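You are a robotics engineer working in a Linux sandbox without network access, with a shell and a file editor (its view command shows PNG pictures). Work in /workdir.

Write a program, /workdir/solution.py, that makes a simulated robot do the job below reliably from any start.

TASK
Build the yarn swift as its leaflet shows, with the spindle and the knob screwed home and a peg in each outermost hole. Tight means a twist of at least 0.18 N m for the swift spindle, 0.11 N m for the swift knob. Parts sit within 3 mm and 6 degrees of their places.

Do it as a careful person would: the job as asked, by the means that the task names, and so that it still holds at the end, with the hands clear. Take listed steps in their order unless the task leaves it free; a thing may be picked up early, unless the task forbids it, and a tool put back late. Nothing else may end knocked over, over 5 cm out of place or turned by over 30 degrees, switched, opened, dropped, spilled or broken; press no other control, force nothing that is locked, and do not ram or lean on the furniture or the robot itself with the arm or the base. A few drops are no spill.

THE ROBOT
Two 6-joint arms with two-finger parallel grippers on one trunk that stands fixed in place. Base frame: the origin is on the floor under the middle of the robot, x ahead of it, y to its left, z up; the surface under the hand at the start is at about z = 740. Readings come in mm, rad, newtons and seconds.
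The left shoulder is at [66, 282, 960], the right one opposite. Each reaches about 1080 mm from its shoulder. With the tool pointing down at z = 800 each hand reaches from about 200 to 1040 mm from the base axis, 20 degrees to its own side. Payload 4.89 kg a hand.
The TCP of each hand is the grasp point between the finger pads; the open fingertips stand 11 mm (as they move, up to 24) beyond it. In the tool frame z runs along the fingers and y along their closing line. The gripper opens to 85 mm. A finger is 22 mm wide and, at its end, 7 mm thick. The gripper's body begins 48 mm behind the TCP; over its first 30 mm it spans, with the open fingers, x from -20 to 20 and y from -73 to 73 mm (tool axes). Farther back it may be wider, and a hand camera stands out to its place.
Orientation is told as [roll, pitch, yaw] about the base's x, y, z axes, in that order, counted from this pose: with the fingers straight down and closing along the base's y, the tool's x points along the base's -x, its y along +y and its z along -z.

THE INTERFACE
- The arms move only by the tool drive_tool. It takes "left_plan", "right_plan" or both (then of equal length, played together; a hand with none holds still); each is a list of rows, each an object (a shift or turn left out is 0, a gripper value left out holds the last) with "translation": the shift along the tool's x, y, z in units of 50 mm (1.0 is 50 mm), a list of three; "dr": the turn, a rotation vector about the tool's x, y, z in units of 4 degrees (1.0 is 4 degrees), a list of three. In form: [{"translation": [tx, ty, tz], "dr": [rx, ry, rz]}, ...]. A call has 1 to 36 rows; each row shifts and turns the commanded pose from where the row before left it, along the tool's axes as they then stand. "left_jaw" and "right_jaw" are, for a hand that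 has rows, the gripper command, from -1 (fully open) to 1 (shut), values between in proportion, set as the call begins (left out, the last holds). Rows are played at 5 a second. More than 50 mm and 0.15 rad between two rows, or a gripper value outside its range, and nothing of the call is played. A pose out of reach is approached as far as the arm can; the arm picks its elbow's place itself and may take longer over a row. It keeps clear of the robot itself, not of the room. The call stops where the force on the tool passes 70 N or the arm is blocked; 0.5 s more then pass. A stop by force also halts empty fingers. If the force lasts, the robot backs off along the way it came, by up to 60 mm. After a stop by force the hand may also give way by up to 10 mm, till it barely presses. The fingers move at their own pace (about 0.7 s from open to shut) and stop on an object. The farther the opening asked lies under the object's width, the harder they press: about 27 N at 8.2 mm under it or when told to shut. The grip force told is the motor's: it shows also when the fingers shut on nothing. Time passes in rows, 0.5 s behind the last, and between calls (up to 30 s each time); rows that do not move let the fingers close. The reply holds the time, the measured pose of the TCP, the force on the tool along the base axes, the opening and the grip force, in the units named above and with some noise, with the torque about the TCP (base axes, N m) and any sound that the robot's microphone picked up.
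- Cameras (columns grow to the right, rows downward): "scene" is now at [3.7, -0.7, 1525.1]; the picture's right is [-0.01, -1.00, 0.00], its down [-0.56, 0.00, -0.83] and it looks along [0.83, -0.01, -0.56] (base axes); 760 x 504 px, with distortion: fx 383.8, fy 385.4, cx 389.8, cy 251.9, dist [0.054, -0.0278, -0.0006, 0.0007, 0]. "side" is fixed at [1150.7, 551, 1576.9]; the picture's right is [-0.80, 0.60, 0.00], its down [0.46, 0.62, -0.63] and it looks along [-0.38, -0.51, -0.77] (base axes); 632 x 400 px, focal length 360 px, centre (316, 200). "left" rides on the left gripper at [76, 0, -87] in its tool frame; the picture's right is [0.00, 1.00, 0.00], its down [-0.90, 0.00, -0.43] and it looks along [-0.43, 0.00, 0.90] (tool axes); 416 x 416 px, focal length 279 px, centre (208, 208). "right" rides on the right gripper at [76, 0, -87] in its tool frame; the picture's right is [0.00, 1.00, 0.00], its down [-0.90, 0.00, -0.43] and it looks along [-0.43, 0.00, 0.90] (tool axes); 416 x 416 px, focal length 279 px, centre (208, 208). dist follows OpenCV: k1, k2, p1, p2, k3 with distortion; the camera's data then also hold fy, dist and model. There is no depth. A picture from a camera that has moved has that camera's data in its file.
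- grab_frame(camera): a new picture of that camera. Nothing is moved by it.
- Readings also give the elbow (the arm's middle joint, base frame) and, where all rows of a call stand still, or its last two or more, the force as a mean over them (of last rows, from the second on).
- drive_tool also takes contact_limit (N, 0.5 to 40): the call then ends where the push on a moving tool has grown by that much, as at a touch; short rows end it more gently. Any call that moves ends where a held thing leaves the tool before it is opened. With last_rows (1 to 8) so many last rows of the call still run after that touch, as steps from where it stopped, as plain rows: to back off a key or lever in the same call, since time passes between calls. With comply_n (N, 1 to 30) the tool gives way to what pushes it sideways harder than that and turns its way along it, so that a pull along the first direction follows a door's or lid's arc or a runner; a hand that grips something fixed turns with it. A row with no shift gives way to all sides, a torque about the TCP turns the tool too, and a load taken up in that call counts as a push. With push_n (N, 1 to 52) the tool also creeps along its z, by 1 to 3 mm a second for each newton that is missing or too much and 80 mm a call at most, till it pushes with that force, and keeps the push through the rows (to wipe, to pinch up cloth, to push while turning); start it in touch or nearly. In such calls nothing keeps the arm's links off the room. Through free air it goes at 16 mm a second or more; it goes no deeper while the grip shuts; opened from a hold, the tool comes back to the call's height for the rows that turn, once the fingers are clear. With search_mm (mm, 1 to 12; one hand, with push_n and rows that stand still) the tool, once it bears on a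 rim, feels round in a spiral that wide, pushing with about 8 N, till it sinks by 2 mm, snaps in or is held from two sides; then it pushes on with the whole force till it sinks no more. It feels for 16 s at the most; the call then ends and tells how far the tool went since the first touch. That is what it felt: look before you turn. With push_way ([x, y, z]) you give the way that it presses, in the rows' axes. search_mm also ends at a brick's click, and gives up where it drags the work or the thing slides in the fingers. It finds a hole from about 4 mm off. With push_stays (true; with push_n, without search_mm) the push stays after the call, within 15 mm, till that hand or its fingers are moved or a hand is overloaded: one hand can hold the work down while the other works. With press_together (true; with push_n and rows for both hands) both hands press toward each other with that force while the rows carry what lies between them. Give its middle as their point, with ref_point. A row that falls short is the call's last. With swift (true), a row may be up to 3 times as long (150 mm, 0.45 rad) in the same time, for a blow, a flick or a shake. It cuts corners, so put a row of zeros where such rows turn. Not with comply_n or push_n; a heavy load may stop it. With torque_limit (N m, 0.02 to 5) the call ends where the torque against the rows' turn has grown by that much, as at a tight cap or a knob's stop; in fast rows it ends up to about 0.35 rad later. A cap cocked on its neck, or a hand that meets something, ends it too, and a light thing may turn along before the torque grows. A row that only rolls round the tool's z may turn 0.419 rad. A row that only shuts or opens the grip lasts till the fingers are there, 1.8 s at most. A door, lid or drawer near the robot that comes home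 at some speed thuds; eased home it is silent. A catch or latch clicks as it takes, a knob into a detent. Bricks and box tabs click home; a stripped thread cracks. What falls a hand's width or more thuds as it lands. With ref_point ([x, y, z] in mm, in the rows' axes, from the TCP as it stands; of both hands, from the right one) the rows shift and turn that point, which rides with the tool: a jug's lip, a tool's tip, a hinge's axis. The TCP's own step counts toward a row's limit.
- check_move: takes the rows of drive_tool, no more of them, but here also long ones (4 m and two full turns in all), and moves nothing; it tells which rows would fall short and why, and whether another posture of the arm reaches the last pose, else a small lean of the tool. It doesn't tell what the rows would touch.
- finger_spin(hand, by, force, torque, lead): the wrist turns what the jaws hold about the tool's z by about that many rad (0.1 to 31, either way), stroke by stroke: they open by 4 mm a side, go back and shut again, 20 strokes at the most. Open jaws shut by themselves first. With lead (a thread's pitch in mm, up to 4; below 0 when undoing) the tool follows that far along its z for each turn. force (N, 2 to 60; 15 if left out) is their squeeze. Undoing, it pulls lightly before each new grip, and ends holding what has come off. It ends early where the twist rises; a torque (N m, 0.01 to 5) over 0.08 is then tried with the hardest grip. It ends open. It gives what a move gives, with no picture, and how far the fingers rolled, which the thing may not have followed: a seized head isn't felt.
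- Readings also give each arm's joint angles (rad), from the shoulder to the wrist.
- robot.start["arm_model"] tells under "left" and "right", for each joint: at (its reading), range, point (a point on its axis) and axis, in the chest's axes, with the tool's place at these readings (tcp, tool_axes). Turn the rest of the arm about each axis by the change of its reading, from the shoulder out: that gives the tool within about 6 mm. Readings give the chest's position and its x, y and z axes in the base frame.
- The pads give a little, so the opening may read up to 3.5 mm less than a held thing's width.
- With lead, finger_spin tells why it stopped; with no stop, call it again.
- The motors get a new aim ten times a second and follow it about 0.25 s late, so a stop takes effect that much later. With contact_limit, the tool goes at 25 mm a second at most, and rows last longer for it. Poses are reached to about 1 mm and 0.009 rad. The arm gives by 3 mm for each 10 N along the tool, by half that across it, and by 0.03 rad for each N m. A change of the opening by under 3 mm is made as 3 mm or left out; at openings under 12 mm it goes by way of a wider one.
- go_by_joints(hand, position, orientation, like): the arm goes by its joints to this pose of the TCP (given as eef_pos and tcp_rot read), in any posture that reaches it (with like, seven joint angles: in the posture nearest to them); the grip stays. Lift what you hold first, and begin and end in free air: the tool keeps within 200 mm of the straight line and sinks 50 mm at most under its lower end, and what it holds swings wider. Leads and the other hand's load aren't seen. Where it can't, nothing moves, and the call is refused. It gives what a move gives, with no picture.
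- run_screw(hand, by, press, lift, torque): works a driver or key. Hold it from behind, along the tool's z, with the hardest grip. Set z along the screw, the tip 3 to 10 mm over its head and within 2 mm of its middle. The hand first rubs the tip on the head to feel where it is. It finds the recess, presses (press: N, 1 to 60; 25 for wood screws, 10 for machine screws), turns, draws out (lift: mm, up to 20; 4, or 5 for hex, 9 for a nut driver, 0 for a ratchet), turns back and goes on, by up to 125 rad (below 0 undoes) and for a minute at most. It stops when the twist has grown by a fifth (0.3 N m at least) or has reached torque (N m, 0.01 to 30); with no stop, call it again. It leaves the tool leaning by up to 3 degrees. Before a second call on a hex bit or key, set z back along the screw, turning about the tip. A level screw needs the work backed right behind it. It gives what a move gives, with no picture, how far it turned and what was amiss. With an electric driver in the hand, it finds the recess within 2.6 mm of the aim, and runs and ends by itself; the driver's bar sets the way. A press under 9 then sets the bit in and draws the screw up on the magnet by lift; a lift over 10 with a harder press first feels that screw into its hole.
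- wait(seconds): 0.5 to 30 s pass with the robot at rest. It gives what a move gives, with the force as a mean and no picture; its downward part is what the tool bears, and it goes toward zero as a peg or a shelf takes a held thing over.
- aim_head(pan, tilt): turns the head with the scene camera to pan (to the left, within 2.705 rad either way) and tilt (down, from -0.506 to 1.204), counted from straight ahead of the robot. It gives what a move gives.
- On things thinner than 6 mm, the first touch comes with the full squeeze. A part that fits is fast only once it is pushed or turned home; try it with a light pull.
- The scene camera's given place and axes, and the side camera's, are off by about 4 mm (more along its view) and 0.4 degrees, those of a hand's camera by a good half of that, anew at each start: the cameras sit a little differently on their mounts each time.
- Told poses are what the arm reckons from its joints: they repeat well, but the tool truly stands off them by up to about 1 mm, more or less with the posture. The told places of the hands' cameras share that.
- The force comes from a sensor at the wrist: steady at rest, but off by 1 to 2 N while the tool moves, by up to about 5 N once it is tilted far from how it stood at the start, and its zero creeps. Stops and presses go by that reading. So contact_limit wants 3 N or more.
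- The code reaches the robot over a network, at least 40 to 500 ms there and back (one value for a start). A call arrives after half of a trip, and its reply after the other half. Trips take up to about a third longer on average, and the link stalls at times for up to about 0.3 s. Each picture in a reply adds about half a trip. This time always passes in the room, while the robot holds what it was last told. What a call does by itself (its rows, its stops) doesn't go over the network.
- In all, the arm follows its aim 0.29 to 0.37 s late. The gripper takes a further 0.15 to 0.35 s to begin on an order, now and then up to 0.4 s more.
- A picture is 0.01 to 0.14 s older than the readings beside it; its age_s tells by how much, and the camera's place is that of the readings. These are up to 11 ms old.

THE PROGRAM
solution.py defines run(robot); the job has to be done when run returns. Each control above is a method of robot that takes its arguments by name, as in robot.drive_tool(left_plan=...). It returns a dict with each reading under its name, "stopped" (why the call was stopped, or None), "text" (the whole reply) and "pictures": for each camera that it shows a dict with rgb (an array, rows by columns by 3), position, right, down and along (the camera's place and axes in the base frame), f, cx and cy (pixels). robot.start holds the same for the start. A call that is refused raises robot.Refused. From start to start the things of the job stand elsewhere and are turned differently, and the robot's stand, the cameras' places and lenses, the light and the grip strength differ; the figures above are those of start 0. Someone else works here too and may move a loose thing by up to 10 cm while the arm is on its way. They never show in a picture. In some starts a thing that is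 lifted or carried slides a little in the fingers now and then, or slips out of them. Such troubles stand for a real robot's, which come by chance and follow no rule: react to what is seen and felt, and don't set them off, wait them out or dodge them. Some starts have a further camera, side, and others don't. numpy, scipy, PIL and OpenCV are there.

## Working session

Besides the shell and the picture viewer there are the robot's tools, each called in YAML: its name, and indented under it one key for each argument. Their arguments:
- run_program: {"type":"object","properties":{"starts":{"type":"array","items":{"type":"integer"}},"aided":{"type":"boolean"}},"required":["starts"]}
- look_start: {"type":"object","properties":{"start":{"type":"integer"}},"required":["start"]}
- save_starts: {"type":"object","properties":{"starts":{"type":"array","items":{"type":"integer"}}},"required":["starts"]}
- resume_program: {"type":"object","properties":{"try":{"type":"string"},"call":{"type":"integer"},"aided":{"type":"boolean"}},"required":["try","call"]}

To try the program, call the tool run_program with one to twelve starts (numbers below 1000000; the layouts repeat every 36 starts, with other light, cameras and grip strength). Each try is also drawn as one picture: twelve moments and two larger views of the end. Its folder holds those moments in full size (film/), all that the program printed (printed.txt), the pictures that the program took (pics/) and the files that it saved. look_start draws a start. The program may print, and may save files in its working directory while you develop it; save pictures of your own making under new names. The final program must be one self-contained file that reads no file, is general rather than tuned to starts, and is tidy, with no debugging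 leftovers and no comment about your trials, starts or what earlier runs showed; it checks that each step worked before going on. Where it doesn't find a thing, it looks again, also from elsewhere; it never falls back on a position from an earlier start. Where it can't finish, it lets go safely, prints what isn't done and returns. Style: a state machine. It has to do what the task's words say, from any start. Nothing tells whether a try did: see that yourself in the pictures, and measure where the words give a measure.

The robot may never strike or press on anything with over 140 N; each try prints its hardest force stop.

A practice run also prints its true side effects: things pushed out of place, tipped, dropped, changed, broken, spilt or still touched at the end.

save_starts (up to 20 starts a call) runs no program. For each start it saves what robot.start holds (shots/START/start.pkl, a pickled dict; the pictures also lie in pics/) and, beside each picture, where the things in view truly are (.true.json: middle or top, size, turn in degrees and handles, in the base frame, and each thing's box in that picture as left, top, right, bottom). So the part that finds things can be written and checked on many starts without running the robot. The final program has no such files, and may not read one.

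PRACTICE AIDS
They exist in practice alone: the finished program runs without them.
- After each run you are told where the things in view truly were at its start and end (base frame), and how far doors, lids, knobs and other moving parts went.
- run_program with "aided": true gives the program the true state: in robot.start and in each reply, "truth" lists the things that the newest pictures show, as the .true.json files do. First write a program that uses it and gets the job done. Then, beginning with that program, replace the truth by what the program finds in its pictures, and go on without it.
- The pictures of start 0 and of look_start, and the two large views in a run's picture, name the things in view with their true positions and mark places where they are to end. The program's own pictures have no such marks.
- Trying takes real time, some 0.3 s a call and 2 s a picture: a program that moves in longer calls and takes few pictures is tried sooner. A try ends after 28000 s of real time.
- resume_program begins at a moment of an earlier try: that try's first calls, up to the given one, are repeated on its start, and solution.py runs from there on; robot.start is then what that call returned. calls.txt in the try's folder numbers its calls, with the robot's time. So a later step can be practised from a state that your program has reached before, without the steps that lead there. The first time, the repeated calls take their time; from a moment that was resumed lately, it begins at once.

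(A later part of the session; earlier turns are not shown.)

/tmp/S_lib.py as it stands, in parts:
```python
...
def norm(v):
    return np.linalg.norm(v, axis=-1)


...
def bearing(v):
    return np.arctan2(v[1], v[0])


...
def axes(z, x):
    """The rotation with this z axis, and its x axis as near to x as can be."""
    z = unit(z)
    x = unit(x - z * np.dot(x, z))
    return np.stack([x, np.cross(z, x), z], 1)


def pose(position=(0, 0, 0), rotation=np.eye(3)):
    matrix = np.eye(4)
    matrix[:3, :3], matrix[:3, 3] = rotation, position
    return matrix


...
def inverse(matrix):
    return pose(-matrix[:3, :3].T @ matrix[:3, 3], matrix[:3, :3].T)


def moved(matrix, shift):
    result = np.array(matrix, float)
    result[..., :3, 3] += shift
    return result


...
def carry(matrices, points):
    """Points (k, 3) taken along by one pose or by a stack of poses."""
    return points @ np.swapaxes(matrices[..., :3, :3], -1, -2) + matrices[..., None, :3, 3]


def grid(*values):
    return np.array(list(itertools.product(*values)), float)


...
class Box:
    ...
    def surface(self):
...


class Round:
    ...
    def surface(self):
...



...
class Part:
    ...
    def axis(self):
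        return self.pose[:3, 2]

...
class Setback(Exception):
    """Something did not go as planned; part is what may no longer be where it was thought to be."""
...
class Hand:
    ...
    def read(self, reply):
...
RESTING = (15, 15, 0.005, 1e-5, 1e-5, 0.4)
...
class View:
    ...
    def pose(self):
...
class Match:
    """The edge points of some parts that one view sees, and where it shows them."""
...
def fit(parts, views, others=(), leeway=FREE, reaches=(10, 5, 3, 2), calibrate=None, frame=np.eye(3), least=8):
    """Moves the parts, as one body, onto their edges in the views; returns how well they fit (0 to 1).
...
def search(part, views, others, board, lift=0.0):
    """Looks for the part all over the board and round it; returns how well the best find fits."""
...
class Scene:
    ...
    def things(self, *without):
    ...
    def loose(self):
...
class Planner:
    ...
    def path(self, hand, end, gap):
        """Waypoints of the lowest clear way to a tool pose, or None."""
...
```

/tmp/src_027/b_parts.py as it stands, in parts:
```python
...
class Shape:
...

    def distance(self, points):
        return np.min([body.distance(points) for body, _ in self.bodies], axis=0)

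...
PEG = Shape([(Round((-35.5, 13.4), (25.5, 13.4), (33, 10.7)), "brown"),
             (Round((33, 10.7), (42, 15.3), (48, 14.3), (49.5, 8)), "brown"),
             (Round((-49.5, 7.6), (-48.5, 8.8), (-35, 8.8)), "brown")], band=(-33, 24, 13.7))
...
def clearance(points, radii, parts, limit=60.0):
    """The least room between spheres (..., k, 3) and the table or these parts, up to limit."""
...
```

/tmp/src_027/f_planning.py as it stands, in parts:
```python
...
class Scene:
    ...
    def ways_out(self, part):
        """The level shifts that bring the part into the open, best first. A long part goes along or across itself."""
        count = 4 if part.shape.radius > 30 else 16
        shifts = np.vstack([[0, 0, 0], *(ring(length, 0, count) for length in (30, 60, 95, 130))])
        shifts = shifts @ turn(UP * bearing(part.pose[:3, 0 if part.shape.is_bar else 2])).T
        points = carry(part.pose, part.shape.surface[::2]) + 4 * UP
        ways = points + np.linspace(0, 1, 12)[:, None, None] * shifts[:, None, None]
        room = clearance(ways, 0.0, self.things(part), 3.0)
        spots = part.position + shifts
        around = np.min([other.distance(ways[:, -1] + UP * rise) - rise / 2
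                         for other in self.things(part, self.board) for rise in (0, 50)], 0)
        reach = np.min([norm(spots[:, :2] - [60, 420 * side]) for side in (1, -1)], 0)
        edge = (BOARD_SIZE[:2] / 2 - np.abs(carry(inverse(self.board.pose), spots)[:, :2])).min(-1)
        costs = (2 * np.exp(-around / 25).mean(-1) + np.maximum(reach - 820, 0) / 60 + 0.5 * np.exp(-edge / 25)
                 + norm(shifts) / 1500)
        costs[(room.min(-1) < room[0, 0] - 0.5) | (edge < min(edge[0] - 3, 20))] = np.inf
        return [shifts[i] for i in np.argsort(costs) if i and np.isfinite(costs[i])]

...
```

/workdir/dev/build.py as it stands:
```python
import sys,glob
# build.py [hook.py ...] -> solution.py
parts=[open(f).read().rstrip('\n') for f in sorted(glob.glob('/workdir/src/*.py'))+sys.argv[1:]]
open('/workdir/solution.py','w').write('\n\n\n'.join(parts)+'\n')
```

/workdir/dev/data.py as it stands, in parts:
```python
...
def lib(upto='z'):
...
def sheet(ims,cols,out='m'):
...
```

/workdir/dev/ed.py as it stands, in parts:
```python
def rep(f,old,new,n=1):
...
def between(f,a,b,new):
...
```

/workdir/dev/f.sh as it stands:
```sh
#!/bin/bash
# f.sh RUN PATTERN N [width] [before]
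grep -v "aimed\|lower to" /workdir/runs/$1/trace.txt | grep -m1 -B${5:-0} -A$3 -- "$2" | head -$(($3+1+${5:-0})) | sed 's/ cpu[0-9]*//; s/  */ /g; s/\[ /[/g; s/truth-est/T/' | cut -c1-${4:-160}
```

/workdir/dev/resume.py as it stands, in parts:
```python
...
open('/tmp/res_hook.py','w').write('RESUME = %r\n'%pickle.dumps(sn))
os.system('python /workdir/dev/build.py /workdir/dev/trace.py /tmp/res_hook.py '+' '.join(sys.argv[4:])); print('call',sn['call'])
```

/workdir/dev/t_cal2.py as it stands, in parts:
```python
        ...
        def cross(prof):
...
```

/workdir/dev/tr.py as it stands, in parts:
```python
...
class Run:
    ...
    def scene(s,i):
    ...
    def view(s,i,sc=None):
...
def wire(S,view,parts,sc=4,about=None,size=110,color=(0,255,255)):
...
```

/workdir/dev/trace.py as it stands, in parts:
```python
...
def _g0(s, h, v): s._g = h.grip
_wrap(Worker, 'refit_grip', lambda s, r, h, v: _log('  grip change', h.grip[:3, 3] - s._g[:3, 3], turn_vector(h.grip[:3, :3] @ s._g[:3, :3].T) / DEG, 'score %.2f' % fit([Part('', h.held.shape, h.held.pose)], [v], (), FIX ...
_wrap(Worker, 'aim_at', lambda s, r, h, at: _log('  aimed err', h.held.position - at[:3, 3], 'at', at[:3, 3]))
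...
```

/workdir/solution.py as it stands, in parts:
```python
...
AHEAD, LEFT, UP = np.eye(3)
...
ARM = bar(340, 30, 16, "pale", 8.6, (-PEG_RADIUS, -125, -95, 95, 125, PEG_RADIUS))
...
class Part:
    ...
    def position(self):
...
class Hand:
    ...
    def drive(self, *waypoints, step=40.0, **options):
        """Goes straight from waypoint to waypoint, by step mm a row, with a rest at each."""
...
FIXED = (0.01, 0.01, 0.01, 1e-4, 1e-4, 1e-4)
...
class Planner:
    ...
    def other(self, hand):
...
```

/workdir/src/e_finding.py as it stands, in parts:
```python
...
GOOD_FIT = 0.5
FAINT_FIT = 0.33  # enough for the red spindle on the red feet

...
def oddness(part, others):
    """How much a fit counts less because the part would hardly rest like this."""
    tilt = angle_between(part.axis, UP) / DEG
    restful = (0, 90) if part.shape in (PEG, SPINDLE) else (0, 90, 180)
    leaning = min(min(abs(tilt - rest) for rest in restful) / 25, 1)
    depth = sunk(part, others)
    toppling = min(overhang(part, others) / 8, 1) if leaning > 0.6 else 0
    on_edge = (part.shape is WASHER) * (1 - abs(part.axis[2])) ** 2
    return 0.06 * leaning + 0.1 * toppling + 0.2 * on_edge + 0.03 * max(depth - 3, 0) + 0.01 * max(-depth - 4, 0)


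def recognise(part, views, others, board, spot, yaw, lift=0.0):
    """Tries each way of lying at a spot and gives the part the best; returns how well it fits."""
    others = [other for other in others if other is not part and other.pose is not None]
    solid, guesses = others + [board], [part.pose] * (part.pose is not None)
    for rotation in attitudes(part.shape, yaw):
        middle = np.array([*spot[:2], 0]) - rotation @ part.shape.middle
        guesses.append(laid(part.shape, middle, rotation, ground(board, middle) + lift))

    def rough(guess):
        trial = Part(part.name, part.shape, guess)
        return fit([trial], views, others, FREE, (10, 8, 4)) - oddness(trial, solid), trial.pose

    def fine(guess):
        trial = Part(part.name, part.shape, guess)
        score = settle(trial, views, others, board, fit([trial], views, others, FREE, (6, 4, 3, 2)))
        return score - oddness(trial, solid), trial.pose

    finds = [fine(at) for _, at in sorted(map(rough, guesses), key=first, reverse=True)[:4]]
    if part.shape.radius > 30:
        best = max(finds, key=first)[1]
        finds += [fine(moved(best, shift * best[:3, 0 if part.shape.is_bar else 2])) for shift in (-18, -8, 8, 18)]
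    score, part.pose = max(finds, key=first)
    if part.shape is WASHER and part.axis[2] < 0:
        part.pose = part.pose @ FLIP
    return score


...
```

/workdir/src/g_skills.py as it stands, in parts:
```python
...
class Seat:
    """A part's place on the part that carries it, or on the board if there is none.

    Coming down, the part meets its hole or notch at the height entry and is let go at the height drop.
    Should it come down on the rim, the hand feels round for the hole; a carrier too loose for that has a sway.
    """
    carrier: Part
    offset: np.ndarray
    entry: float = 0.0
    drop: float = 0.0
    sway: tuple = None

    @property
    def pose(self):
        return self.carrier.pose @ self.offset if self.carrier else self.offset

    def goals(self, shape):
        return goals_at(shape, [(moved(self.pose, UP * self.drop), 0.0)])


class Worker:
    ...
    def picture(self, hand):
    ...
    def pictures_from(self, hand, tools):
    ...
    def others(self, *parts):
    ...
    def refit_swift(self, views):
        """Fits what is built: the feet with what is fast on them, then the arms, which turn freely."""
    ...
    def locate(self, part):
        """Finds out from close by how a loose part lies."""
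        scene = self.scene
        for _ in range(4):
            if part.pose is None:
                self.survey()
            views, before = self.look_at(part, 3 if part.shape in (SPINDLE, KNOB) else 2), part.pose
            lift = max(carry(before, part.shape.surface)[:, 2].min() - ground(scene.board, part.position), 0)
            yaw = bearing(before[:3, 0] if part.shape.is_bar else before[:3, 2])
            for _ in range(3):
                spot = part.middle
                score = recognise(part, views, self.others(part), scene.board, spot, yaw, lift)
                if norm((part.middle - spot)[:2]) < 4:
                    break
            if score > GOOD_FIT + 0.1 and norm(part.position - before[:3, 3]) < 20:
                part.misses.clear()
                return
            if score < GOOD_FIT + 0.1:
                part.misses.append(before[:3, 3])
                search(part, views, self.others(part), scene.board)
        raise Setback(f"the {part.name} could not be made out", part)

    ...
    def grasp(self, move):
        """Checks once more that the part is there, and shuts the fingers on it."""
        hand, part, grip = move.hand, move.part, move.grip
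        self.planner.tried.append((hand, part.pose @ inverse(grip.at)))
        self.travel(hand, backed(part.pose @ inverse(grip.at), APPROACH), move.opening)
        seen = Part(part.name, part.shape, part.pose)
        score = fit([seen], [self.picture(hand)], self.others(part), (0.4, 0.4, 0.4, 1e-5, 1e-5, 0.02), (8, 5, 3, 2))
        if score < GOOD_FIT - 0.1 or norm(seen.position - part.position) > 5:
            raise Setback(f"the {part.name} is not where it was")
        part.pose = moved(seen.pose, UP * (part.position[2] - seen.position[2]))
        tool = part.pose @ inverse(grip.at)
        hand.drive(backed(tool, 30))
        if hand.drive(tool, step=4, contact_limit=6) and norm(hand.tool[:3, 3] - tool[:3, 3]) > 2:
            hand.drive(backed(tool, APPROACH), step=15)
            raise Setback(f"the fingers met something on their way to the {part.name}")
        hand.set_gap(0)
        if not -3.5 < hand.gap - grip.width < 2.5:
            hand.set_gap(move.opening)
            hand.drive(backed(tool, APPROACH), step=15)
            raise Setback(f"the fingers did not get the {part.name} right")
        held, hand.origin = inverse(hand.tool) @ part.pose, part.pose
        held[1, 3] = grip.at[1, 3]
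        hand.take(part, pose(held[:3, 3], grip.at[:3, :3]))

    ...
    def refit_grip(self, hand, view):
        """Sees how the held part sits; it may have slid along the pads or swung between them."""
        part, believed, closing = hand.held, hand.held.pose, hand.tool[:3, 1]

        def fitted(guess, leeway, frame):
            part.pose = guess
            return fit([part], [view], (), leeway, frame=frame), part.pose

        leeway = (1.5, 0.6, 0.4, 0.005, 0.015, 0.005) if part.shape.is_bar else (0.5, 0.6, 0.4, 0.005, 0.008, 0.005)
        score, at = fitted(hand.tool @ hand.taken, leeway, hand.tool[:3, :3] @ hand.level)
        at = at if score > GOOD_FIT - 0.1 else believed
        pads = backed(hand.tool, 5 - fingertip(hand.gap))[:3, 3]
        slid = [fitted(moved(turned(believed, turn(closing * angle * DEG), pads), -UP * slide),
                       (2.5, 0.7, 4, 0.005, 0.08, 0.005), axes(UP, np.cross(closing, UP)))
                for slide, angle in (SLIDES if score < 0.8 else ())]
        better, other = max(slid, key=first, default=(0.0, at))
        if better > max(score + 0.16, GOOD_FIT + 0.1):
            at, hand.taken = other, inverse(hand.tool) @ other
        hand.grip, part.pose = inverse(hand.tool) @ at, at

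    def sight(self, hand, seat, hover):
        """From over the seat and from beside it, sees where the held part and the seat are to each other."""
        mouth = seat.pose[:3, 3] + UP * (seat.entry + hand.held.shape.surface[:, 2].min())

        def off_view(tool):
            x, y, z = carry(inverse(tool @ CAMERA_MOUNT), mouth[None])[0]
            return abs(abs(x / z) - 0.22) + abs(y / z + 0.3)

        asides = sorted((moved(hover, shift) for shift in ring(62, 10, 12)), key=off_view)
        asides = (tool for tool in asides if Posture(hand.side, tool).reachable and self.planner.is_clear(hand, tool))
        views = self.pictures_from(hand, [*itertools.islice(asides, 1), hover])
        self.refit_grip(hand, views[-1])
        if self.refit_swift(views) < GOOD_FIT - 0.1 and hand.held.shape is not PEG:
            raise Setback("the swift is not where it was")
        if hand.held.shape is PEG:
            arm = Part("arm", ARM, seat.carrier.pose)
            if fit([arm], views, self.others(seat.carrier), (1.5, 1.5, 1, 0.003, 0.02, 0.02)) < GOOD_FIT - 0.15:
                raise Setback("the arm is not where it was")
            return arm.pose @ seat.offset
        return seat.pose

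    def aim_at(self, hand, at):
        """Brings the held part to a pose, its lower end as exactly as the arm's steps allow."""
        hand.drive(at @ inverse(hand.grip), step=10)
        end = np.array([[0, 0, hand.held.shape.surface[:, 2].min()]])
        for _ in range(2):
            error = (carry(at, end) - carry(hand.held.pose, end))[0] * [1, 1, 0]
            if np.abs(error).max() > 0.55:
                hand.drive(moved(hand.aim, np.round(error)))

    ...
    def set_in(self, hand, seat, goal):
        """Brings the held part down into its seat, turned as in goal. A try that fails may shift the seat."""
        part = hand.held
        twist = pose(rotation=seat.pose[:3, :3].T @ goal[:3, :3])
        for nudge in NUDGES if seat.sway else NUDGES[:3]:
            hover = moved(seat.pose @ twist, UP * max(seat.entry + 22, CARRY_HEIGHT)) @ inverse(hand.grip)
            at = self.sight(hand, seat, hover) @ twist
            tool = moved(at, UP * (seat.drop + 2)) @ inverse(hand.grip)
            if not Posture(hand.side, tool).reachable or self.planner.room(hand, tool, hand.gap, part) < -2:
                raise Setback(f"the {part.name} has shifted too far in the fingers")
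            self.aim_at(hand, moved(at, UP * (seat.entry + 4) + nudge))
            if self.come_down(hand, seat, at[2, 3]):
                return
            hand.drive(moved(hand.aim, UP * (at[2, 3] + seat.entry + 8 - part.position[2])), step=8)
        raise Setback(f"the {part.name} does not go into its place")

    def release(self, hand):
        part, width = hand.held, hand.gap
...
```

View /workdir/view/m.png

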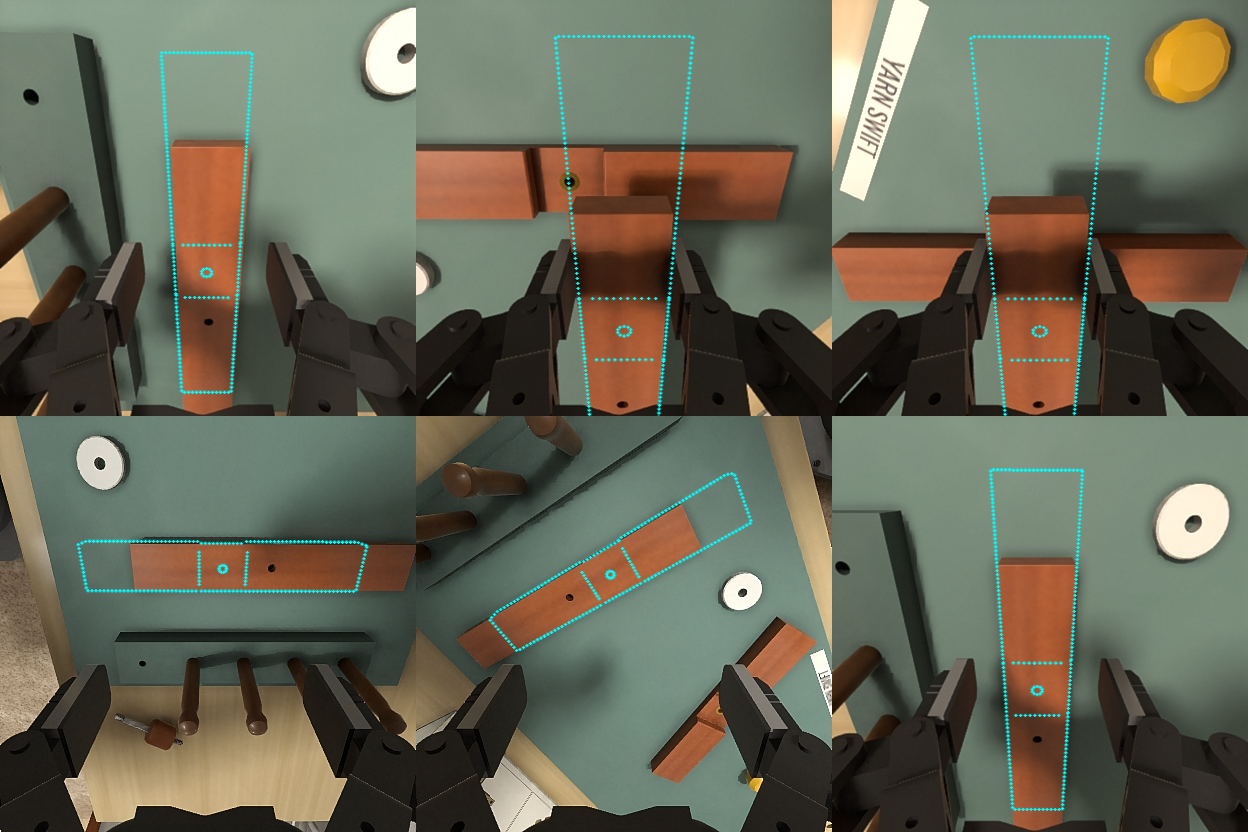

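```bash
cd /workdir; export OMP_NUM_THREADS=1 OPENBLAS_NUM_THREADS=1; python dev/t_surv.py 027_start73 | head -1; cat > /tmp/t8.py <<'E'
import sys; sys.path.insert(0,'/workdir/dev')
import data,tr,numpy as np,cv2
S=data.lib(); np.set_printoptions(precision=1,suppress=True)
r=tr.Run(S,'027_start73'); e=18; sc=r.scene(e); idx=[0,1,2,3,9,10,11,12]
for i in idx: r.v[i]['corr']=[v['corr'] for v in r.v[e:] if v['cam']==r.v[i]['cam']][0]
views=[r.view(i,sc) for i in idx]
for p in sc.parts[4:]+[sc.holder]: p.pose=None
old=S.recognise
def rec(part,views,others,board,spot,yaw,lift=0):
    s=old(part,views,others,board,spot,yaw,lift); print('   ',np.round(spot),lift,'%.2f'%s,part.position,part.axis); return s
S.recognise=rec
for p in sc.pegs: print(S.search(p,views,sc.things(sc.leaflet),sc.board),p.position)
E
python /tmp/t8.py
cat > dev/t_along.py <<'E'
# check pictures before each grip: score in place against the best score shifted lengthwise; and scores of held parts
import sys,glob,re,collections; sys.path.insert(0,'/workdir/dev')
import data,tr,numpy as np,cv2
S=data.lib(); np.set_printoptions(precision=2,suppress=True,linewidth=170)
R=collections.defaultdict(list); G=collections.defaultdict(list)
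for d in sorted(glob.glob('/workdir/runs/02[467]_*')):
    r=tr.Run(S,d.split('/')[-1]); name=None
    for l in open(d+'/trace.txt'):
        m=re.search(r' v(\d+) .*\]  pick (swift foot|cross foot|\w+) ',l)
        g=re.search(r'grip change.* score ([\d.]+)',l)
        if g: G[name].append((float(g[1]),d[-11:]))
        if not m: continue
        i=int(m[1]); name=m[2]; sc=r.scene(i); v=r.view(i,sc)
        p=min([p for p in sc.loose() if p.name==name],key=lambda p:S.norm(p.position-r.v[i]['tool'][:3,3]))
        if p.shape.radius<30 or (not p.shape.is_bar and abs(p.axis[2])>.7): continue
        oth=sc.things(sc.leaflet,sc.board,p); way=p.pose[:3,0 if p.shape.is_bar else 2]
        s0=S.fit([S.Part('',p.shape,p.pose)],[v],oth,(0.4,0.4,0.4,1e-5,1e-5,0.02),(8,5,3,2))
        best=(0,0)
        for sh in (-100,-85,-70,-55,-40,-25,25,40,55,70,85,100):
            t=S.Part('',p.shape,S.moved(p.pose,sh*way)); s=S.fit([t],[v],oth,S.RESTING,(12,8,4,2))
            if S.norm(t.position-p.position)>12: best=max(best,(s,sh))
        R[name].append((round(best[0]-s0,2),round(s0,2),best[1],d[-11:],i))
for k,v in R.items(): print(k,len(v),sorted(v)[-5:], 'low', sorted(x[1] for x in v)[:8])
for k,v in G.items(): print(k,len(v),np.median([x[0] for x in v]),sorted(set(v))[:9])
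E
python dev/t_along.py
```

```text
027_start73 0 fo97 fo92 ar99 ar98 pe85 pe87 pe78 pe89 sp87 wa91 wa92 kn93 12s
    [ 753. -259.] 8.0 0.85 [ 751.8 -257.5  806.5] [-0. -0.  1.]
    [ 883. -257.] 0.0 0.82 [ 901.9 -252.   806.5] [-0.  0.  1.]
0.8469797844997965 [ 751.8 -257.5  806.5]
    [ 803. -257.] 8.0 0.87 [ 802.1 -255.9  806.5] [-0.  0.  1.]
    [ 881. -257.] 0.0 0.83 [ 902.  -252.1  806.5] [0. 0. 1.]
0.8719147224802389 [ 802.1 -255.9  806.5]
    [ 853. -255.] 8.0 0.78 [ 852.  -254.1  806.5] [-0.  0.  1.]
    [ 945. -255.] 0.0 0.42 [ 940.  -253.9  756.6] [ 1.  0. -0.]
0.7773379163785121 [ 852.  -254.1  806.5]
    [ 903. -253.] 8.0 0.89 [ 901.8 -251.9  806.5] [-0. -0.  1.]
    [ 979. -253.] 0.0 0.38 [ 965.6 -253.6  756.6] [ 1. -0. -0.]
0.8921476284212851 [ 901.8 -251.9  806.5]
swift foot 44 [(0.0, 0.0, -40, '024_start13', 20), (0.0, 0.0, 25, '024_start14', 20), (0.0, 0.0, 85, '027_start84', 29), (0.01, 0.0, -70, '/024_start7', 20), (0.04, 0.01, -25, '027_start76', 20)] low [0.0, 0.0, 0.0, 0.0, 0.01, 0.7, 0.76, 0.81]
cross foot 43 [(-0.12, 0.93, 85, '/024_start9', 60), (0.15, 0.82, 40, '027_start93', 106), (0.38, 0.55, 40, '027_start93', 66), (0.39, 0.55, 40, '027_start93', 26), (0.9, 0.06, 70, '026_start68', 26)] low [0.06, 0.55, 0.55, 0.82, 0.93, 0.93, 0.93, 0.94]
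spindle 49 [(-0.35, 0.59, 40, '024_start14', 45), (-0.33, 0.63, 55, '026_start61', 39), (-0.32, 0.61, 55, '026_start58', 34), (-0.21, 0.49, -70, '024_start29', 43), (-0.12, 0.59, -55, '/024_start7', 50)] low [0.49, 0.52, 0.53, 0.58, 0.59, 0.59, 0.61, 0.63]
arm 81 [(-0.06, 0.95, 25, '027_start70', 64), (-0.06, 0.95, 25, '027_start76', 81), (-0.05, 0.94, 25, '026_start64', 75), (0.0, 0.0, 40, '027_start91', 70), (0.21, 0.0, -25, '/024_start6', 57)] low [0.0, 0.0, 0.88, 0.89, 0.9, 0.9, 0.9, 0.91]
peg 4 [(-0.38, 0.89, 25, '024_start29', 121), (-0.36, 0.91, 25, '026_start61', 130), (-0.29, 0.95, 25, '026_start61', 126), (-0.16, 0.53, -55, '024_start29', 125)] low [0.53, 0.89, 0.91, 0.95]
swift foot 36 0.785 [(0.67, '027_start88'), (0.7, '026_start64'), (0.72, '024_start29'), (0.74, '026_start56'), (0.74, '027_start89'), (0.76, '026_start60'), (0.76, '026_start62'), (0.77, '/024_start7'), (0.77, '026_start69')]
cross foot 88 0.83 [(0.12, '027_start93'), (0.13, '027_start93'), (0.15, '027_start93'), (0.16, '027_start93'), (0.17, '027_start93'), (0.18, '027_start93'), (0.19, '027_start93'), (0.2, '027_start93'), (0.22, '027_start93')]
spindle 51 0.79 [(0.0, '027_start91'), (0.47, '/024_start6'), (0.48, '024_start29'), (0.55, '026_start66'), (0.56, '027_start89'), (0.56, '027_start93'), (0.58, '024_start14'), (0.58, '026_start54'), (0.61, '026_start69')]
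washer 74 0.74 [(0.4, '/024_start0'), (0.47, '/024_start0'), (0.57, '/024_start2'), (0.58, '026_start40'), (0.6, '026_start40'), (0.61, '024_start14'), (0.61, '026_start64'), (0.64, '027_start71'), (0.65, '027_start89')]
arm 74 0.85 [(0.64, '026_start66'), (0.65, '026_start40'), (0.74, '/024_start7'), (0.75, '027_start84'), (0.77, '027_start60'), (0.77, '027_start71'), (0.77, '027_start73'), (0.78, '026_start54'), (0.79, '024_start29')]
knob 47 0.77 [(0.62, '/024_start8'), (0.62, '/024_start9'), (0.63, '026_start62'), (0.64, '/024_start6'), (0.64, '026_start67'), (0.65, '027_start73'), (0.65, '027_start87'), (0.66, '027_start71'), (0.67, '026_start61')]
peg 146 0.75 [(0.49, '027_start87'), (0.51, '027_start76'), (0.53, '027_start71'), (0.55, '/024_start3'), (0.55, '/024_start5'), (0.55, '027_start88'), (0.56, '026_start58'), (0.57, '/024_start3'), (0.58, '/024_start8')]Traceback (most recent call last):
  File "/workdir/dev/t_surv.py", line 38, in <module>
    print(name,n,' '.join(res),'%.0fs'%(time.time()-t0),flush=True)
    ~~~~~^^^^^^^^^^^^^^^^^^^^^^^^^^^^^^^^^^^^^^^^^^^^^^^^^^^^^^^^^^
BrokenPipeError: [Errno 32] Broken pipe
Exception ignored on flushing sys.stdout:
BrokenPipeError: [Errno 32] Broken pipe
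```

```bash
cd /workdir; export OMP_NUM_THREADS=1 OPENBLAS_NUM_THREADS=1; dev/f.sh 027_start91 "== SPINDLE" 26 200 | cut -c1-190;  dev/f.sh 027_start88 "== FOOT" 22 200 | cut -c1-150
```

```text
[c91 v31 t180] == SPINDLE
[c97 v34 t194] located spindle [776.1 -75.5 763.7] tilt90.0 yaw-95.4 | T [-0.1 0.5 0.3] tilt90 yaw-96.0
[c97 v34 t194] pick spindle left lean45 cost2.6 open46 grip [10.3 0. 8. ] goal [736.1 92.1 802.4] tilt0.0 yaw-121.1
[c105 v35 t213] picked gap 29.5
[c109 v37 t220] grip change [-4.7 -0. 8.8] [-0.1 0.8 -0.1] score 0.00 | T [1.8 2.4 8.2] tilt0 yaw47.0
[c109 v37 t220] swift 0.81 [736.8 92.2 757.9] tilt0.0 yaw89.2 | T [-0.8 -0.2 0.1] tilt0 yaw-91.0
[c112 v37 t226] came down True 0.5
[c118 v39 t237] swift 0.87 [737.5 92.5 757.9] tilt0.0 yaw89.3 | T [-1.5 -0.5 0.1] tilt0 yaw-91.0
[c118 v39 t237] height_in_seat spindle 8.7 | T [2.2 3.8 8.6] tilt0 yaw48.0
[c118 v39 t237] SETBACK the spindle does not sit right
[c137 v47 t267] swift 0.80 [737.3 92.4 757.9] tilt0.0 yaw88.6 | T [-1.3 -0.4 0.1] tilt0 yaw-91.0
[c137 v47 t267] height_in_seat spindle 9.7 
[c137 v47 t267] survey arm [798. 452. 757.] t180; arm [796. 377. 757.] t0; peg [732. -211. 807.] t0; peg [782. -212. 807.] t0; peg [882. -214. 807.] t0; peg [832. -213. 807.] t0; spindle [73
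[c137 v47 t267] == SPINDLE
[c141 v49 t278] swift 0.95 [735.7 92.3 758. ] tilt0.0 yaw89.0 | T [0.3 -0.3 0. ] tilt0 yaw-91.0
[c141 v49 t278] height_in_seat spindle 7.9 | T [1.7 3.6 8.6] tilt0 yaw48.0
[c148 v52 t298] located spindle [740.4 95.6 810.9] tilt0.2 yaw64.8 | T [-1.4 0.4 0.1] tilt0 yaw48.0
[c148 v52 t298] pick spindle left lean0 cost0.2 open46 grip [0. 0. 0.7] goal [735.7 92.3 802.5] tilt0.0 yaw59.0
[c154 v53 t315] picked gap 29.9
[c158 v55 t319] grip change [-0.5 1.9 -0.3] [0.6 -0.2 0. ] score 0.68 | T [-1.4 -0.3 0.7] tilt1 yaw43.0
[c158 v55 t319] swift 0.81 [737.4 92.6 758. ] tilt0.0 yaw89.4 | T [-1.4 -0.6 0. ] tilt0 yaw-91.0
[c161 v55 t326] came down True -1.0
[c167 v57 t336] swift 0.87 [736.5 92.7 757.9] tilt0.0 yaw89.2 | T [-1.5 0.3 0.1] tilt0 yaw-91.0
[c167 v57 t336] height_in_seat spindle -0.4 | T [-2.4 0.4 -0.5] tilt0 yaw43.0
[c167 v57 t336] == TIGHTEN_SPINDLE
[c174 v57 t358] pressing right [623.6 95.1 791.4] tilt134.3 yaw179.0 off [-0.3 0.8 -0.7]
[c176 v58 t362] swift 0.88 [736.2 92.8 758. ] tilt0.0 yaw89.2 | T [-1.2 0.2 0. ] tilt0 yaw-91.0
[c41 v18 t67] == FOOT
[c45 v20 t90] located swift foot [859.3 105.7 758. ] tilt0.0 yaw5.5 | T [-0.3 0.3 -0. ] tilt0 yaw-174.0
[c45 v20 t90] pick swift foot left lean0 cost0.7 open56 grip [0. 0. 16.5] goal [774.5 220. 758. ] tilt0.0 yaw44.6
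[c52 v21 t109] picked gap 40.0
[c53 v21 t111] STOP stopped in row 4 (left hand): the held thing left the tool; the commanded pose is now the measured one
[c53 v21 t111] SETBACK the swift foot slipped out of the fingers
[c72 v29 t140] survey swift foot [835. 139. 758.] t0; cross foot [833. -106. 758.] t180; arm [836. 480. 757.] t180; arm [835. 405. 757.] t0; peg [932.
[c72 v29 t140] == FOOT
[c77 v31 t154] located swift foot [834.4 139.7 758. ] tilt0.0 yaw16.3 | T [0.6 -0.7 0. ] tilt0 yaw-163.0
[c77 v31 t154] pick swift foot left lean0 cost0.5 open56 grip [0. 0. 16.5] goal [774.5 220. 758. ] tilt0.0 yaw44.6
[c83 v32 t166] STOP stopped in row 5 (left hand): the held thing left the tool; the commanded pose is now the measured one
[c83 v32 t166] SETBACK the swift foot slipped out of the fingers
[c102 v40 t196] survey swift foot [835. 138. 758.] t0; cross foot [833. -106. 758.] t180; arm [837. 480. 757.] t180; arm [836. 405. 757.] t0; peg [931
[c102 v40 t196] == FOOT
[c107 v42 t210] located swift foot [834.3 138.3 758. ] tilt0.0 yaw16.4 | T [0.7 -1.3 0. ] tilt0 yaw-163.0
[c107 v42 t210] pick swift foot left lean0 cost1.0 open56 grip [0. 0. 16.5] goal [774.5 220. 758. ] tilt0.0 yaw44.6
[c113 v43 t226] picked gap 40.0
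[c115 v44 t228] grip change [-0.7 -0.9 -0. ] [-0. -0. 0.1] score 0.67 | T [1.2 -0.5 -0. ] tilt0 yaw-135.0
[c123 v46 t244] located swift foot [775.3 221.1 758. ] tilt0.0 yaw44.3 | T [0.7 -1.1 -0. ] tilt0 yaw-135.0
[c123 v46 t244] == CROSS_FOOT
[c128 v48 t256] located cross foot [833.4 -106. 758. ] tilt180.0 yaw-0.4 | T [-0.4 0. 0. ] tilt180 yaw0.0
[c128 v48 t256] put aside cross foot
[c134 v51 t270] located spindle [725.5 -55.7 766.7] tilt83.2 yaw-58.6 | T [-0.5 -0.3 0.3] tilt83 yaw92.0
```

```bash
cd /workdir; export OMP_NUM_THREADS=1 OPENBLAS_NUM_THREADS=1; cat > /tmp/t9.py <<'E'
import sys; sys.path.insert(0,'/workdir/dev')
import data,tr,numpy as np,cv2
S=data.lib(); np.set_printoptions(precision=1,suppress=True)
r=tr.Run(S,'027_start91'); ims=[]
for i in (35,36):
    sc=r.scene(i); v=r.view(i,sc); p=sc.spindle; at=p.pose
    print([(t['centre']) for t in r.v[i]['truth'] if 'spindle' in t['name']],p.position)
    ims.append(tr.wire(S,v,[p],3,p.position,140))
    for d in (0,5,10):
        p.pose=S.moved(at,-S.UP*d); s=S.fit([p],[v],(),(2.5,.7,4,.005,.08,.005),frame=S.axes(S.UP,np.cross(v.hand.tool[:3,1],S.UP))); m=S.Match(v,[p],[],2); print(i,d,'%.2f'%s,p.position-at[:3,3],m.size)
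    ims.append(tr.wire(S,v,[p],3,at[:3,3],140))
data.sheet(ims,4)
E
python /tmp/t9.py
```

```text
[[737.0, 155.0, 850.0]] [736.7 154.2 850.6]
35 0 0.60 [-1.3 -1.4 -4.2] 34
35 5 0.64 [-1.5 -1.7 -7.2] 34
35 10 0.59 [ -1.8  -1.9 -11.7] 36
[[736.0, 92.0, 839.0]] [735.9  92.  840.3]
36 0 0.60 [-1.1 -2.1 -3.6] 32
36 5 0.63 [-1.5 -2.2 -6.4] 32
36 10 0.65 [-1.7 -2.3 -9.5] 34
```

View /workdir/view/m.png

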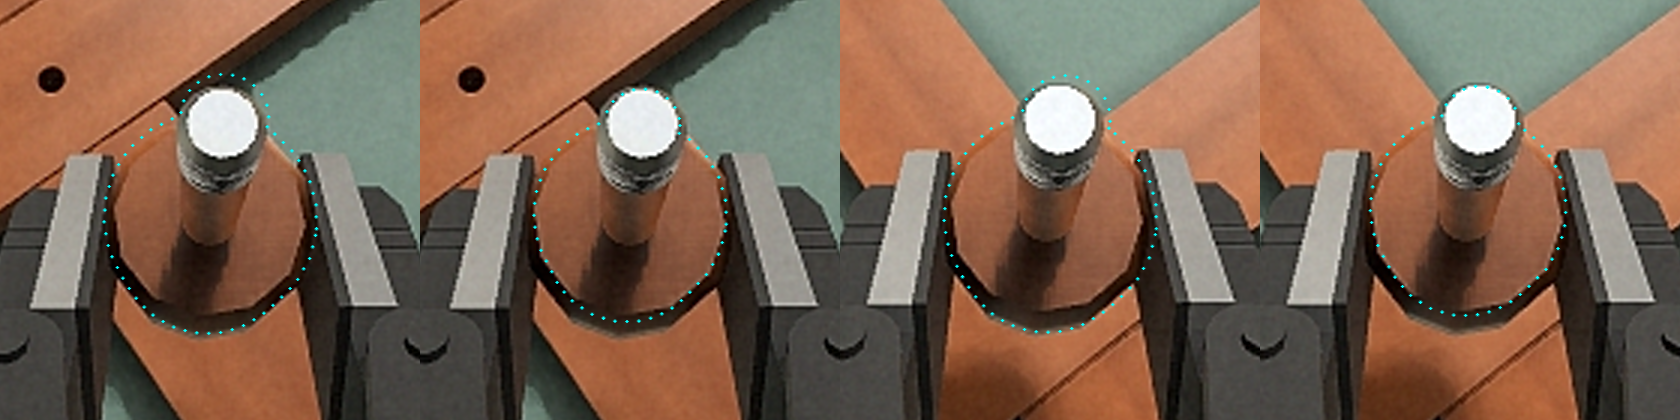

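```bash
cd /workdir/dev; export OMP_NUM_THREADS=1 OPENBLAS_NUM_THREADS=1; cat > /tmp/e1.py <<'E'
import sys; sys.path.insert(0,'/workdir/dev')
from ed import *
rep('b_parts.py','''    def distance(self, points):
        return self.shape.distance((points - self.position)''','''    @property
    def lengthwise(self):
        return self.pose[:3, 0 if self.shape.is_bar else 2]

    def distance(self, points):
        return self.shape.distance((points - self.position)''')
rep('e_finding.py','''    return 0.06 * leaning + 0.1 * toppling + 0.2 * on_edge + 0.03 * max(depth - 3, 0) + 0.01 * max(-depth - 4, 0)

''','''    within_another = np.mean(clearance(carry(part.pose, part.shape.surface[:, None] / 2), 0.0, others, 1.0) < -1) > 0.5
    return (0.06 * leaning + 0.1 * toppling + 0.2 * on_edge + 0.6 * within_another
            + 0.03 * max(depth - 3, 0) + 0.01 * max(-depth - 4, 0))


def farther_along(part, views, others):
    """The best fit (score, pose) of a long part shifted along itself, where its long edges fit just as well."""
    finds = [(0.0, part.pose)]
    if part.shape.is_bar or part.shape is PEG and abs(part.axis[2]) < 0.5:
        for way, shift in grid((1, -1), range(25, 101, 15)):
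            trial = Part(part.name, part.shape, moved(part.pose, way * shift * part.lengthwise))
            score = fit([trial], views, others, RESTING, (12, 8, 4, 2))
            finds += [(score, trial.pose)] * (norm(trial.position - part.position) > 12).item()
    return max(finds, key=first)

''')
rep('e_finding.py','''            finds += [(score, trial.pose)] * (norm(trial.position - part.position) > 12).item()
''','''            if norm(trial.position - part.position) > 12:
                finds.append((score, trial.pose))
''')
rep('e_finding.py','''    if part.shape.radius > 30:
        best = max(finds, key=first)[1]
        finds += [fine(moved(best, shift * best[:3, 0 if part.shape.is_bar else 2])) for shift in (-18, -8, 8, 18)]
''','''    score, part.pose = max(finds, key=first)
    if part.shape.radius > 30:
        finds += [fine(moved(part.pose, shift * part.lengthwise)) for shift in (-18, -8, 8, 18)]
        finds += [fine(farther_along(part, views, others)[1])] if score > FAINT_FIT else []
''')
rep('e_finding.py','''FAINT_FIT = 0.33  # enough for the red spindle on the red feet''','''FAINT_FIT = 0.33  # what a part still reaches against a ground of its own colour''')
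rep('f_planning.py','''bearing(part.pose[:3, 0 if part.shape.is_bar else 2])''','''bearing(part.lengthwise)''')
rep('g_skills.py','''            yaw = bearing(before[:3, 0] if part.shape.is_bar else before[:3, 2])
''','''            yaw = bearing(part.lengthwise)
''')
rep('g_skills.py','''        seen = Part(part.name, part.shape, part.pose)
        score = fit([seen], [self.picture(hand)], self.others(part), (0.4, 0.4, 0.4, 1e-5, 1e-5, 0.02), (8, 5, 3, 2))
        if score < GOOD_FIT - 0.1 or norm(seen.position - part.position) > 5:
''','''        seen, views = Part(part.name, part.shape, part.pose), [self.picture(hand)]
        score = fit([seen], views, self.others(part), (0.4, 0.4, 0.4, 1e-5, 1e-5, 0.02), (8, 5, 3, 2))
        rival = farther_along(part, views, self.others(part))[0]
        if score < max(GOOD_FIT - 0.1, rival - 0.08) or norm(seen.position - part.position) > 5:
''')
rep('g_skills.py','''        """Sees how the held part sits; it may have slid along the pads or swung between them."""''','''        """Sees how the held part sits, which may have slid along the pads or swung; tells whether it is seen."""''')
rep('g_skills.py','''        hand.grip, part.pose = inverse(hand.tool) @ at, at

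''','''        hand.grip, part.pose = inverse(hand.tool) @ at, at
        return max(score, better) > FAINT_FIT

''')
rep('g_skills.py','''        self.refit_grip(hand, views[-1])
''','''        if not self.refit_grip(hand, views[-1]):
            raise Setback(f"the {hand.held.name} does not sit in the fingers as it should")
''')
E
python /tmp/e1.py; cd ..; cat > /tmp/t10.py <<'E'
import sys; sys.path.insert(0,'/workdir/dev')
import data,tr,numpy as np,cv2,time
S=data.lib(); np.set_printoptions(precision=1,suppress=True)
r=tr.Run(S,'027_start93')
for grp in ((64,65),(104,105),(24,25)):
    sc=r.scene(grp[0]); vs=[r.view(i,sc) for i in grp]; p=sc.cross_foot; t=time.time()
    print(p.position,S.recognise(p,vs,sc.things(sc.leaflet,sc.board),sc.board,p.middle,S.bearing(p.lengthwise)),p.position,[t['centre'] for t in r.v[grp[0]]['truth'] if 'cross' in t['name']],time.time()-t)
for i in (28,68,108,110,150):
    sc=r.scene(i); v=r.view(i,sc); h=v.hand; h.taken=h.grip=S.inverse(h.tool)@h.held.pose; h.level=np.eye(3)
    print(i,S.Worker.refit_grip(None,h,v))
r=tr.Run(S,'027_start73'); sc=r.scene(104); vs=[r.view(i,sc) for i in (104,105)]
for p in sc.loose(): print(p.position,S.recognise(p,vs,sc.things(sc.leaflet,sc.board),sc.board,p.middle,0,8),p.position); print(S.search(p,vs,sc.things(sc.leaflet,sc.board),sc.board),p.position); break
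E
python /tmp/t10.py; python dev/t_surv.py 027_start73 027_start93 027_start88 024_start6 024_start29 026_start61
```

```text
[747.7 -71.1 758. ] 0.9373062288756503 [805.3 -71.  758. ] [[804.0, -71.0, 758.0]] 1.3033428192138672
[747.3 -69.2 758. ] 0.9496573466451843 [789.3 -69.8 758. ] [[788.0, -70.0, 758.0]] 1.27651047706604
[786.8 -85.  758. ] 0.8084361191565492 [786.1 -85.2 758. ] [[785.0, -85.0, 758.0]] 1.2861778736114502
28 False
68 True
108 True
110 True
150 True
[ 901.9 -252.   806.5] 0.31621642013512785 [ 901.8 -252.7  806.5]
0.8978559884172433 [ 851.7 -254.7  806.5]
027_start73 0 fo97 fo92 ar99 ar98 pe85 pe87 pe79 pe90 sp87 wa91 wa92 kn93 16s
027_start73 1  0s
027_start73 2  0s
027_start93 0 fo97 fo88 ar99 ar95 pe83 pe87 pe82 pe86 sp81 wa87 wa92 kn93 15s
027_start93 1 fo99 ar99 ar95 sp82 wa88 wa89 kn92 9s
027_start93 2 fo99 ar96 ar88 sp83 wa92 wa92 kn88 10s
027_start88 0 fo97 fo86 ar98 ar93 pe80 pe89 pe79 pe86 sp77 wa92 wa90 kn91 15s
027_start88 1 fo97 fo86 ar94 ar98 sp81 wa91 wa85 kn88 12s
027_start88 2 fo96 fo90 ar97 ar91 sp82 wa95 wa91 kn89 13s
024_start6 0 fo98 fo85 ar97 ar99 pe84 pe79 pe83 pe85 sp75(!5) wa96 wa86 kn82(!5) 16s
024_start6 1 ar85 ar96 wa94 kn86(!6) 7s
024_start29 0 fo98 fo84 ar97 ar90 pe84 pe88 pe84 pe84 sp80(!7) wa87 wa86 kn87(!5) 15s
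024_start29 1 pe99 2s
026_start61 0 fo97 fo89 ar98 ar95 pe85 pe86 pe82 pe87 sp90 wa90 wa83 kn89(!5) 16s
026_start61 1 ar98 ar96 wa90 wa82 kn89(!5) 7s
026_start61 2 pe93 2s
```

```bash
cd /workdir/dev; export OMP_NUM_THREADS=1 OPENBLAS_NUM_THREADS=1; cat > /tmp/t11.py <<'E'
import sys,glob,re,collections; sys.path.insert(0,'/workdir/dev')
import data,tr,numpy as np,cv2,time
S=data.lib(); G=collections.defaultdict(list)
for d in sorted(glob.glob('/workdir/runs/02[467]_*')):
    r=tr.Run(S,d.split('/')[-1]); L=open(d+'/trace.txt').read().split('\n')
    for a,b in zip(L,L[1:]):
        m=re.search(r' v(\d+) .*grip change',a)
        if not m or ' swift ' not in b: continue
        i=int(m[1])-1; sc=r.scene(i); v=r.view(i,sc); p=v.hand.held
        s=S.fit([p],[v],(),(1.5,.6,.4,.005,.015,.005) if p.shape.is_bar else (.5,.6,.4,.005,.008,.005)); G[p.name+('*' if d.endswith('027_start93') and p.name=='cross foot' else '')].append(round(s,2))
for k,v in G.items(): print(k,len(v),sorted(v)[:8],sorted(v)[len(v)//2],sorted(v)[-4:])
E
python /tmp/t11.py
```

```text
cross foot 42 [0.81, 0.88, 0.88, 0.89, 0.9, 0.91, 0.91, 0.92] 0.94 [0.96, 0.96, 0.96, 0.96]
spindle 37 [0.41, 0.47, 0.5, 0.51, 0.52, 0.54, 0.55, 0.56] 0.78 [0.84, 0.84, 0.85, 0.86]
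washer 73 [0.4, 0.44, 0.57, 0.58, 0.59, 0.6, 0.61, 0.64] 0.75 [0.86, 0.86, 0.88, 0.91]
arm 70 [0.49, 0.58, 0.62, 0.66, 0.74, 0.76, 0.76, 0.77] 0.84 [0.9, 0.9, 0.9, 0.9]
knob 35 [0.61, 0.63, 0.63, 0.65, 0.65, 0.65, 0.67, 0.67] 0.77 [0.86, 0.87, 0.88, 0.88]
peg 144 [0.45, 0.51, 0.56, 0.56, 0.57, 0.57, 0.59, 0.6] 0.74 [0.86, 0.86, 0.86, 0.88]
cross foot* 43 [0.32, 0.32, 0.32, 0.32, 0.32, 0.32, 0.32, 0.32] 0.41 [0.82, 0.82, 0.83, 0.92]
```

```bash
cd /workdir/dev; export OMP_NUM_THREADS=1 OPENBLAS_NUM_THREADS=1; cat > /tmp/e1.py <<'E'
import sys; sys.path.insert(0,'/workdir/dev')
from ed import *
rep('g_skills.py','''        """Sees how the held part sits, which may have slid along the pads or swung; tells whether it is seen."""''','''        """Sees how the held part sits, which may have slid along the pads or swung; returns how well it fits."""''')
rep('g_skills.py','''        return max(score, better) > FAINT_FIT
''','''        return max(score, better)
''')
rep('g_skills.py','''        """From over the seat and from beside it, sees where the held part and the seat are to each other."""''','''        """Pictures of the seat from beside it, where the held part does not hide it, and from over it."""''')
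between('g_skills.py','''        views = self.pictures_from(hand, [*itertools.islice(asides, 1), hover])''','''    def aim_at''','''        return self.pictures_from(hand, [*itertools.islice(asides, 1), hover])

    def refit_seat(self, part, seat, views):
        """Where the part's seat is now. The arms dip under a peg, so its hole is taken from its arm alone."""
        score = self.refit_swift(views)
        if part.shape is not PEG:
            if score < GOOD_FIT - 0.1:
                raise Setback("the swift is not where it was")
            return seat.pose
        arm = Part("arm", ARM, seat.carrier.pose)
        if fit([arm], views, self.others(seat.carrier), (1.5, 1.5, 1, 0.003, 0.02, 0.02)) < GOOD_FIT - 0.15:
            raise Setback("the arm is not where it was")
        return arm.pose @ seat.offset

''')
rep('g_skills.py','''            at = self.sight(hand, seat, hover) @ twist
''','''            views = self.sight(hand, seat, hover)
            held_as_believed = self.refit_grip(hand, views[-1]) > GOOD_FIT
            at = self.refit_seat(part, seat, views) @ twist
''')
rep('g_skills.py','''            hand.drive(moved(hand.aim, UP * (at[2, 3] + seat.entry + 8 - part.position[2])), step=8)
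''','''            hand.drive(moved(hand.aim, UP * (at[2, 3] + seat.entry + 8 - part.position[2])), step=8)
            if not held_as_believed:
                break
''')
rep('dev/trace.py',''''score %.2f' % fit([Part('', h.held.shape, h.held.pose)], [v], (), FIXED, (2,))''',''''score %.2f' % r''')
E
python /tmp/e1.py; cd ..; python dev/build.py dev/trace.py; python -m pyflakes solution.py 2>/dev/null | head; awk 'length>120' src/*.py; cp -r src /tmp/src_028; python dev/stat.py 027 | cut -c1-250 | head -30
```

```text
60 t1232  SU: CHSI: FO:aL1L1 CRFO:L1 SP:aR1L1 TISP: LOWA:L1 LOAR:L1 UPAR:L1 UPWA:L1 KN:L1 TIKN: PE:R1L1R1L1 IN:
70 t1242  SU: CHSI: FO:aL1R1 CRFO:R1 SP:L1 TISP: LOWA:L1 LOAR:L1 UPAR:L1 UPWA:L1 KN:L1 TIKN: PE:~R1R1R1R1 IN:
71 t1220  SU: CHSI: FO:L1 CRFO:R1 SP:aR1R1 TISP: LOWA:L1 LOAR:L1 UPAR:L1 UPWA:L1 KN:L1 TIKN: PE:R1R1R1R1 IN:
73 t1684  SU: CHSI: FO:aL1L1 CRFO:R1 SP:L1 TISP: LOWA:L1 LOAR:L1 UPAR:L1 UPWA:L1 KN:L1 TIKN: PE:~R1R1a!a!a!a!a!a!a!a!
76 t1273  SU: CHSI: FO:L!L1 CRFO:R!R1 SP:R1 TISP: LOWA:R1 LOAR:L1 UPAR:L1 UPWA:L1 KN:L1 TIKN: PE:R1R1R1R1 IN:
82 t1287  SU: CHSI: FO:L1 CRFO:R1 SP:aR1R1 TISP: LOWA:R1 LOAR:L1 UPAR:L1 UPWA:L1 KN:R1 TIKN: PE:R1R1R1R1 IN:
84 t1402  SU: CHSI: FO:aL1aL1L!L1 CRFO:aaR1R1 SP:R1 TISP: LOWA:L1 LOAR:L!L1 UPAR:L1 UPWA:L!L1 KN:L1 TIKN: PE:R1R1R1L1 IN:
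87 t1358  SU: CHSI: FO:L1 CRFO:R2 SP:aR1R1 TISP: LOWA:L1 LOAR:L1 UPAR:L1 UPWA:R1 KN:L1 TIKN: PE:R1L1R1R1 IN:
88 t1415  SU: CHSI: FO:L!L!L1 CRFO:aaL1L1 SP:R1 TISP: LOWA:L1 LOAR:L1 UPAR:L1 UPWA:L1 KN:L1 TIKN: PE:R1R1L1R1 IN:
89 t1211  SU: CHSI: FO:aR1L1 CRFO:R1 SP:L1 TISP: LOWA:L1 LOAR:L1 UPAR:L1 UPWA:R1 KN:R1 TIKN: PE:R1R1R1R1 IN:
91 t1336  SU: CHSI: FO:L1 CRFO:R1 SP:L1!L1 TISP: LOWA:L1 LOAR:L!L1 UPAR:L1 UPWA:L1 KN:L1 TIKN: PE:~R1R1L1R1 IN:
93 t1799  SU: CHSI: FO:L1 CRFO:L14!1L14!1R14!1R1 SP:L1 TISP: LOWA:L1 LOAR:L1 UPAR:L1 UPWA:L1 KN:L1 TIKN: PE:R1R1R1L1 IN:
```

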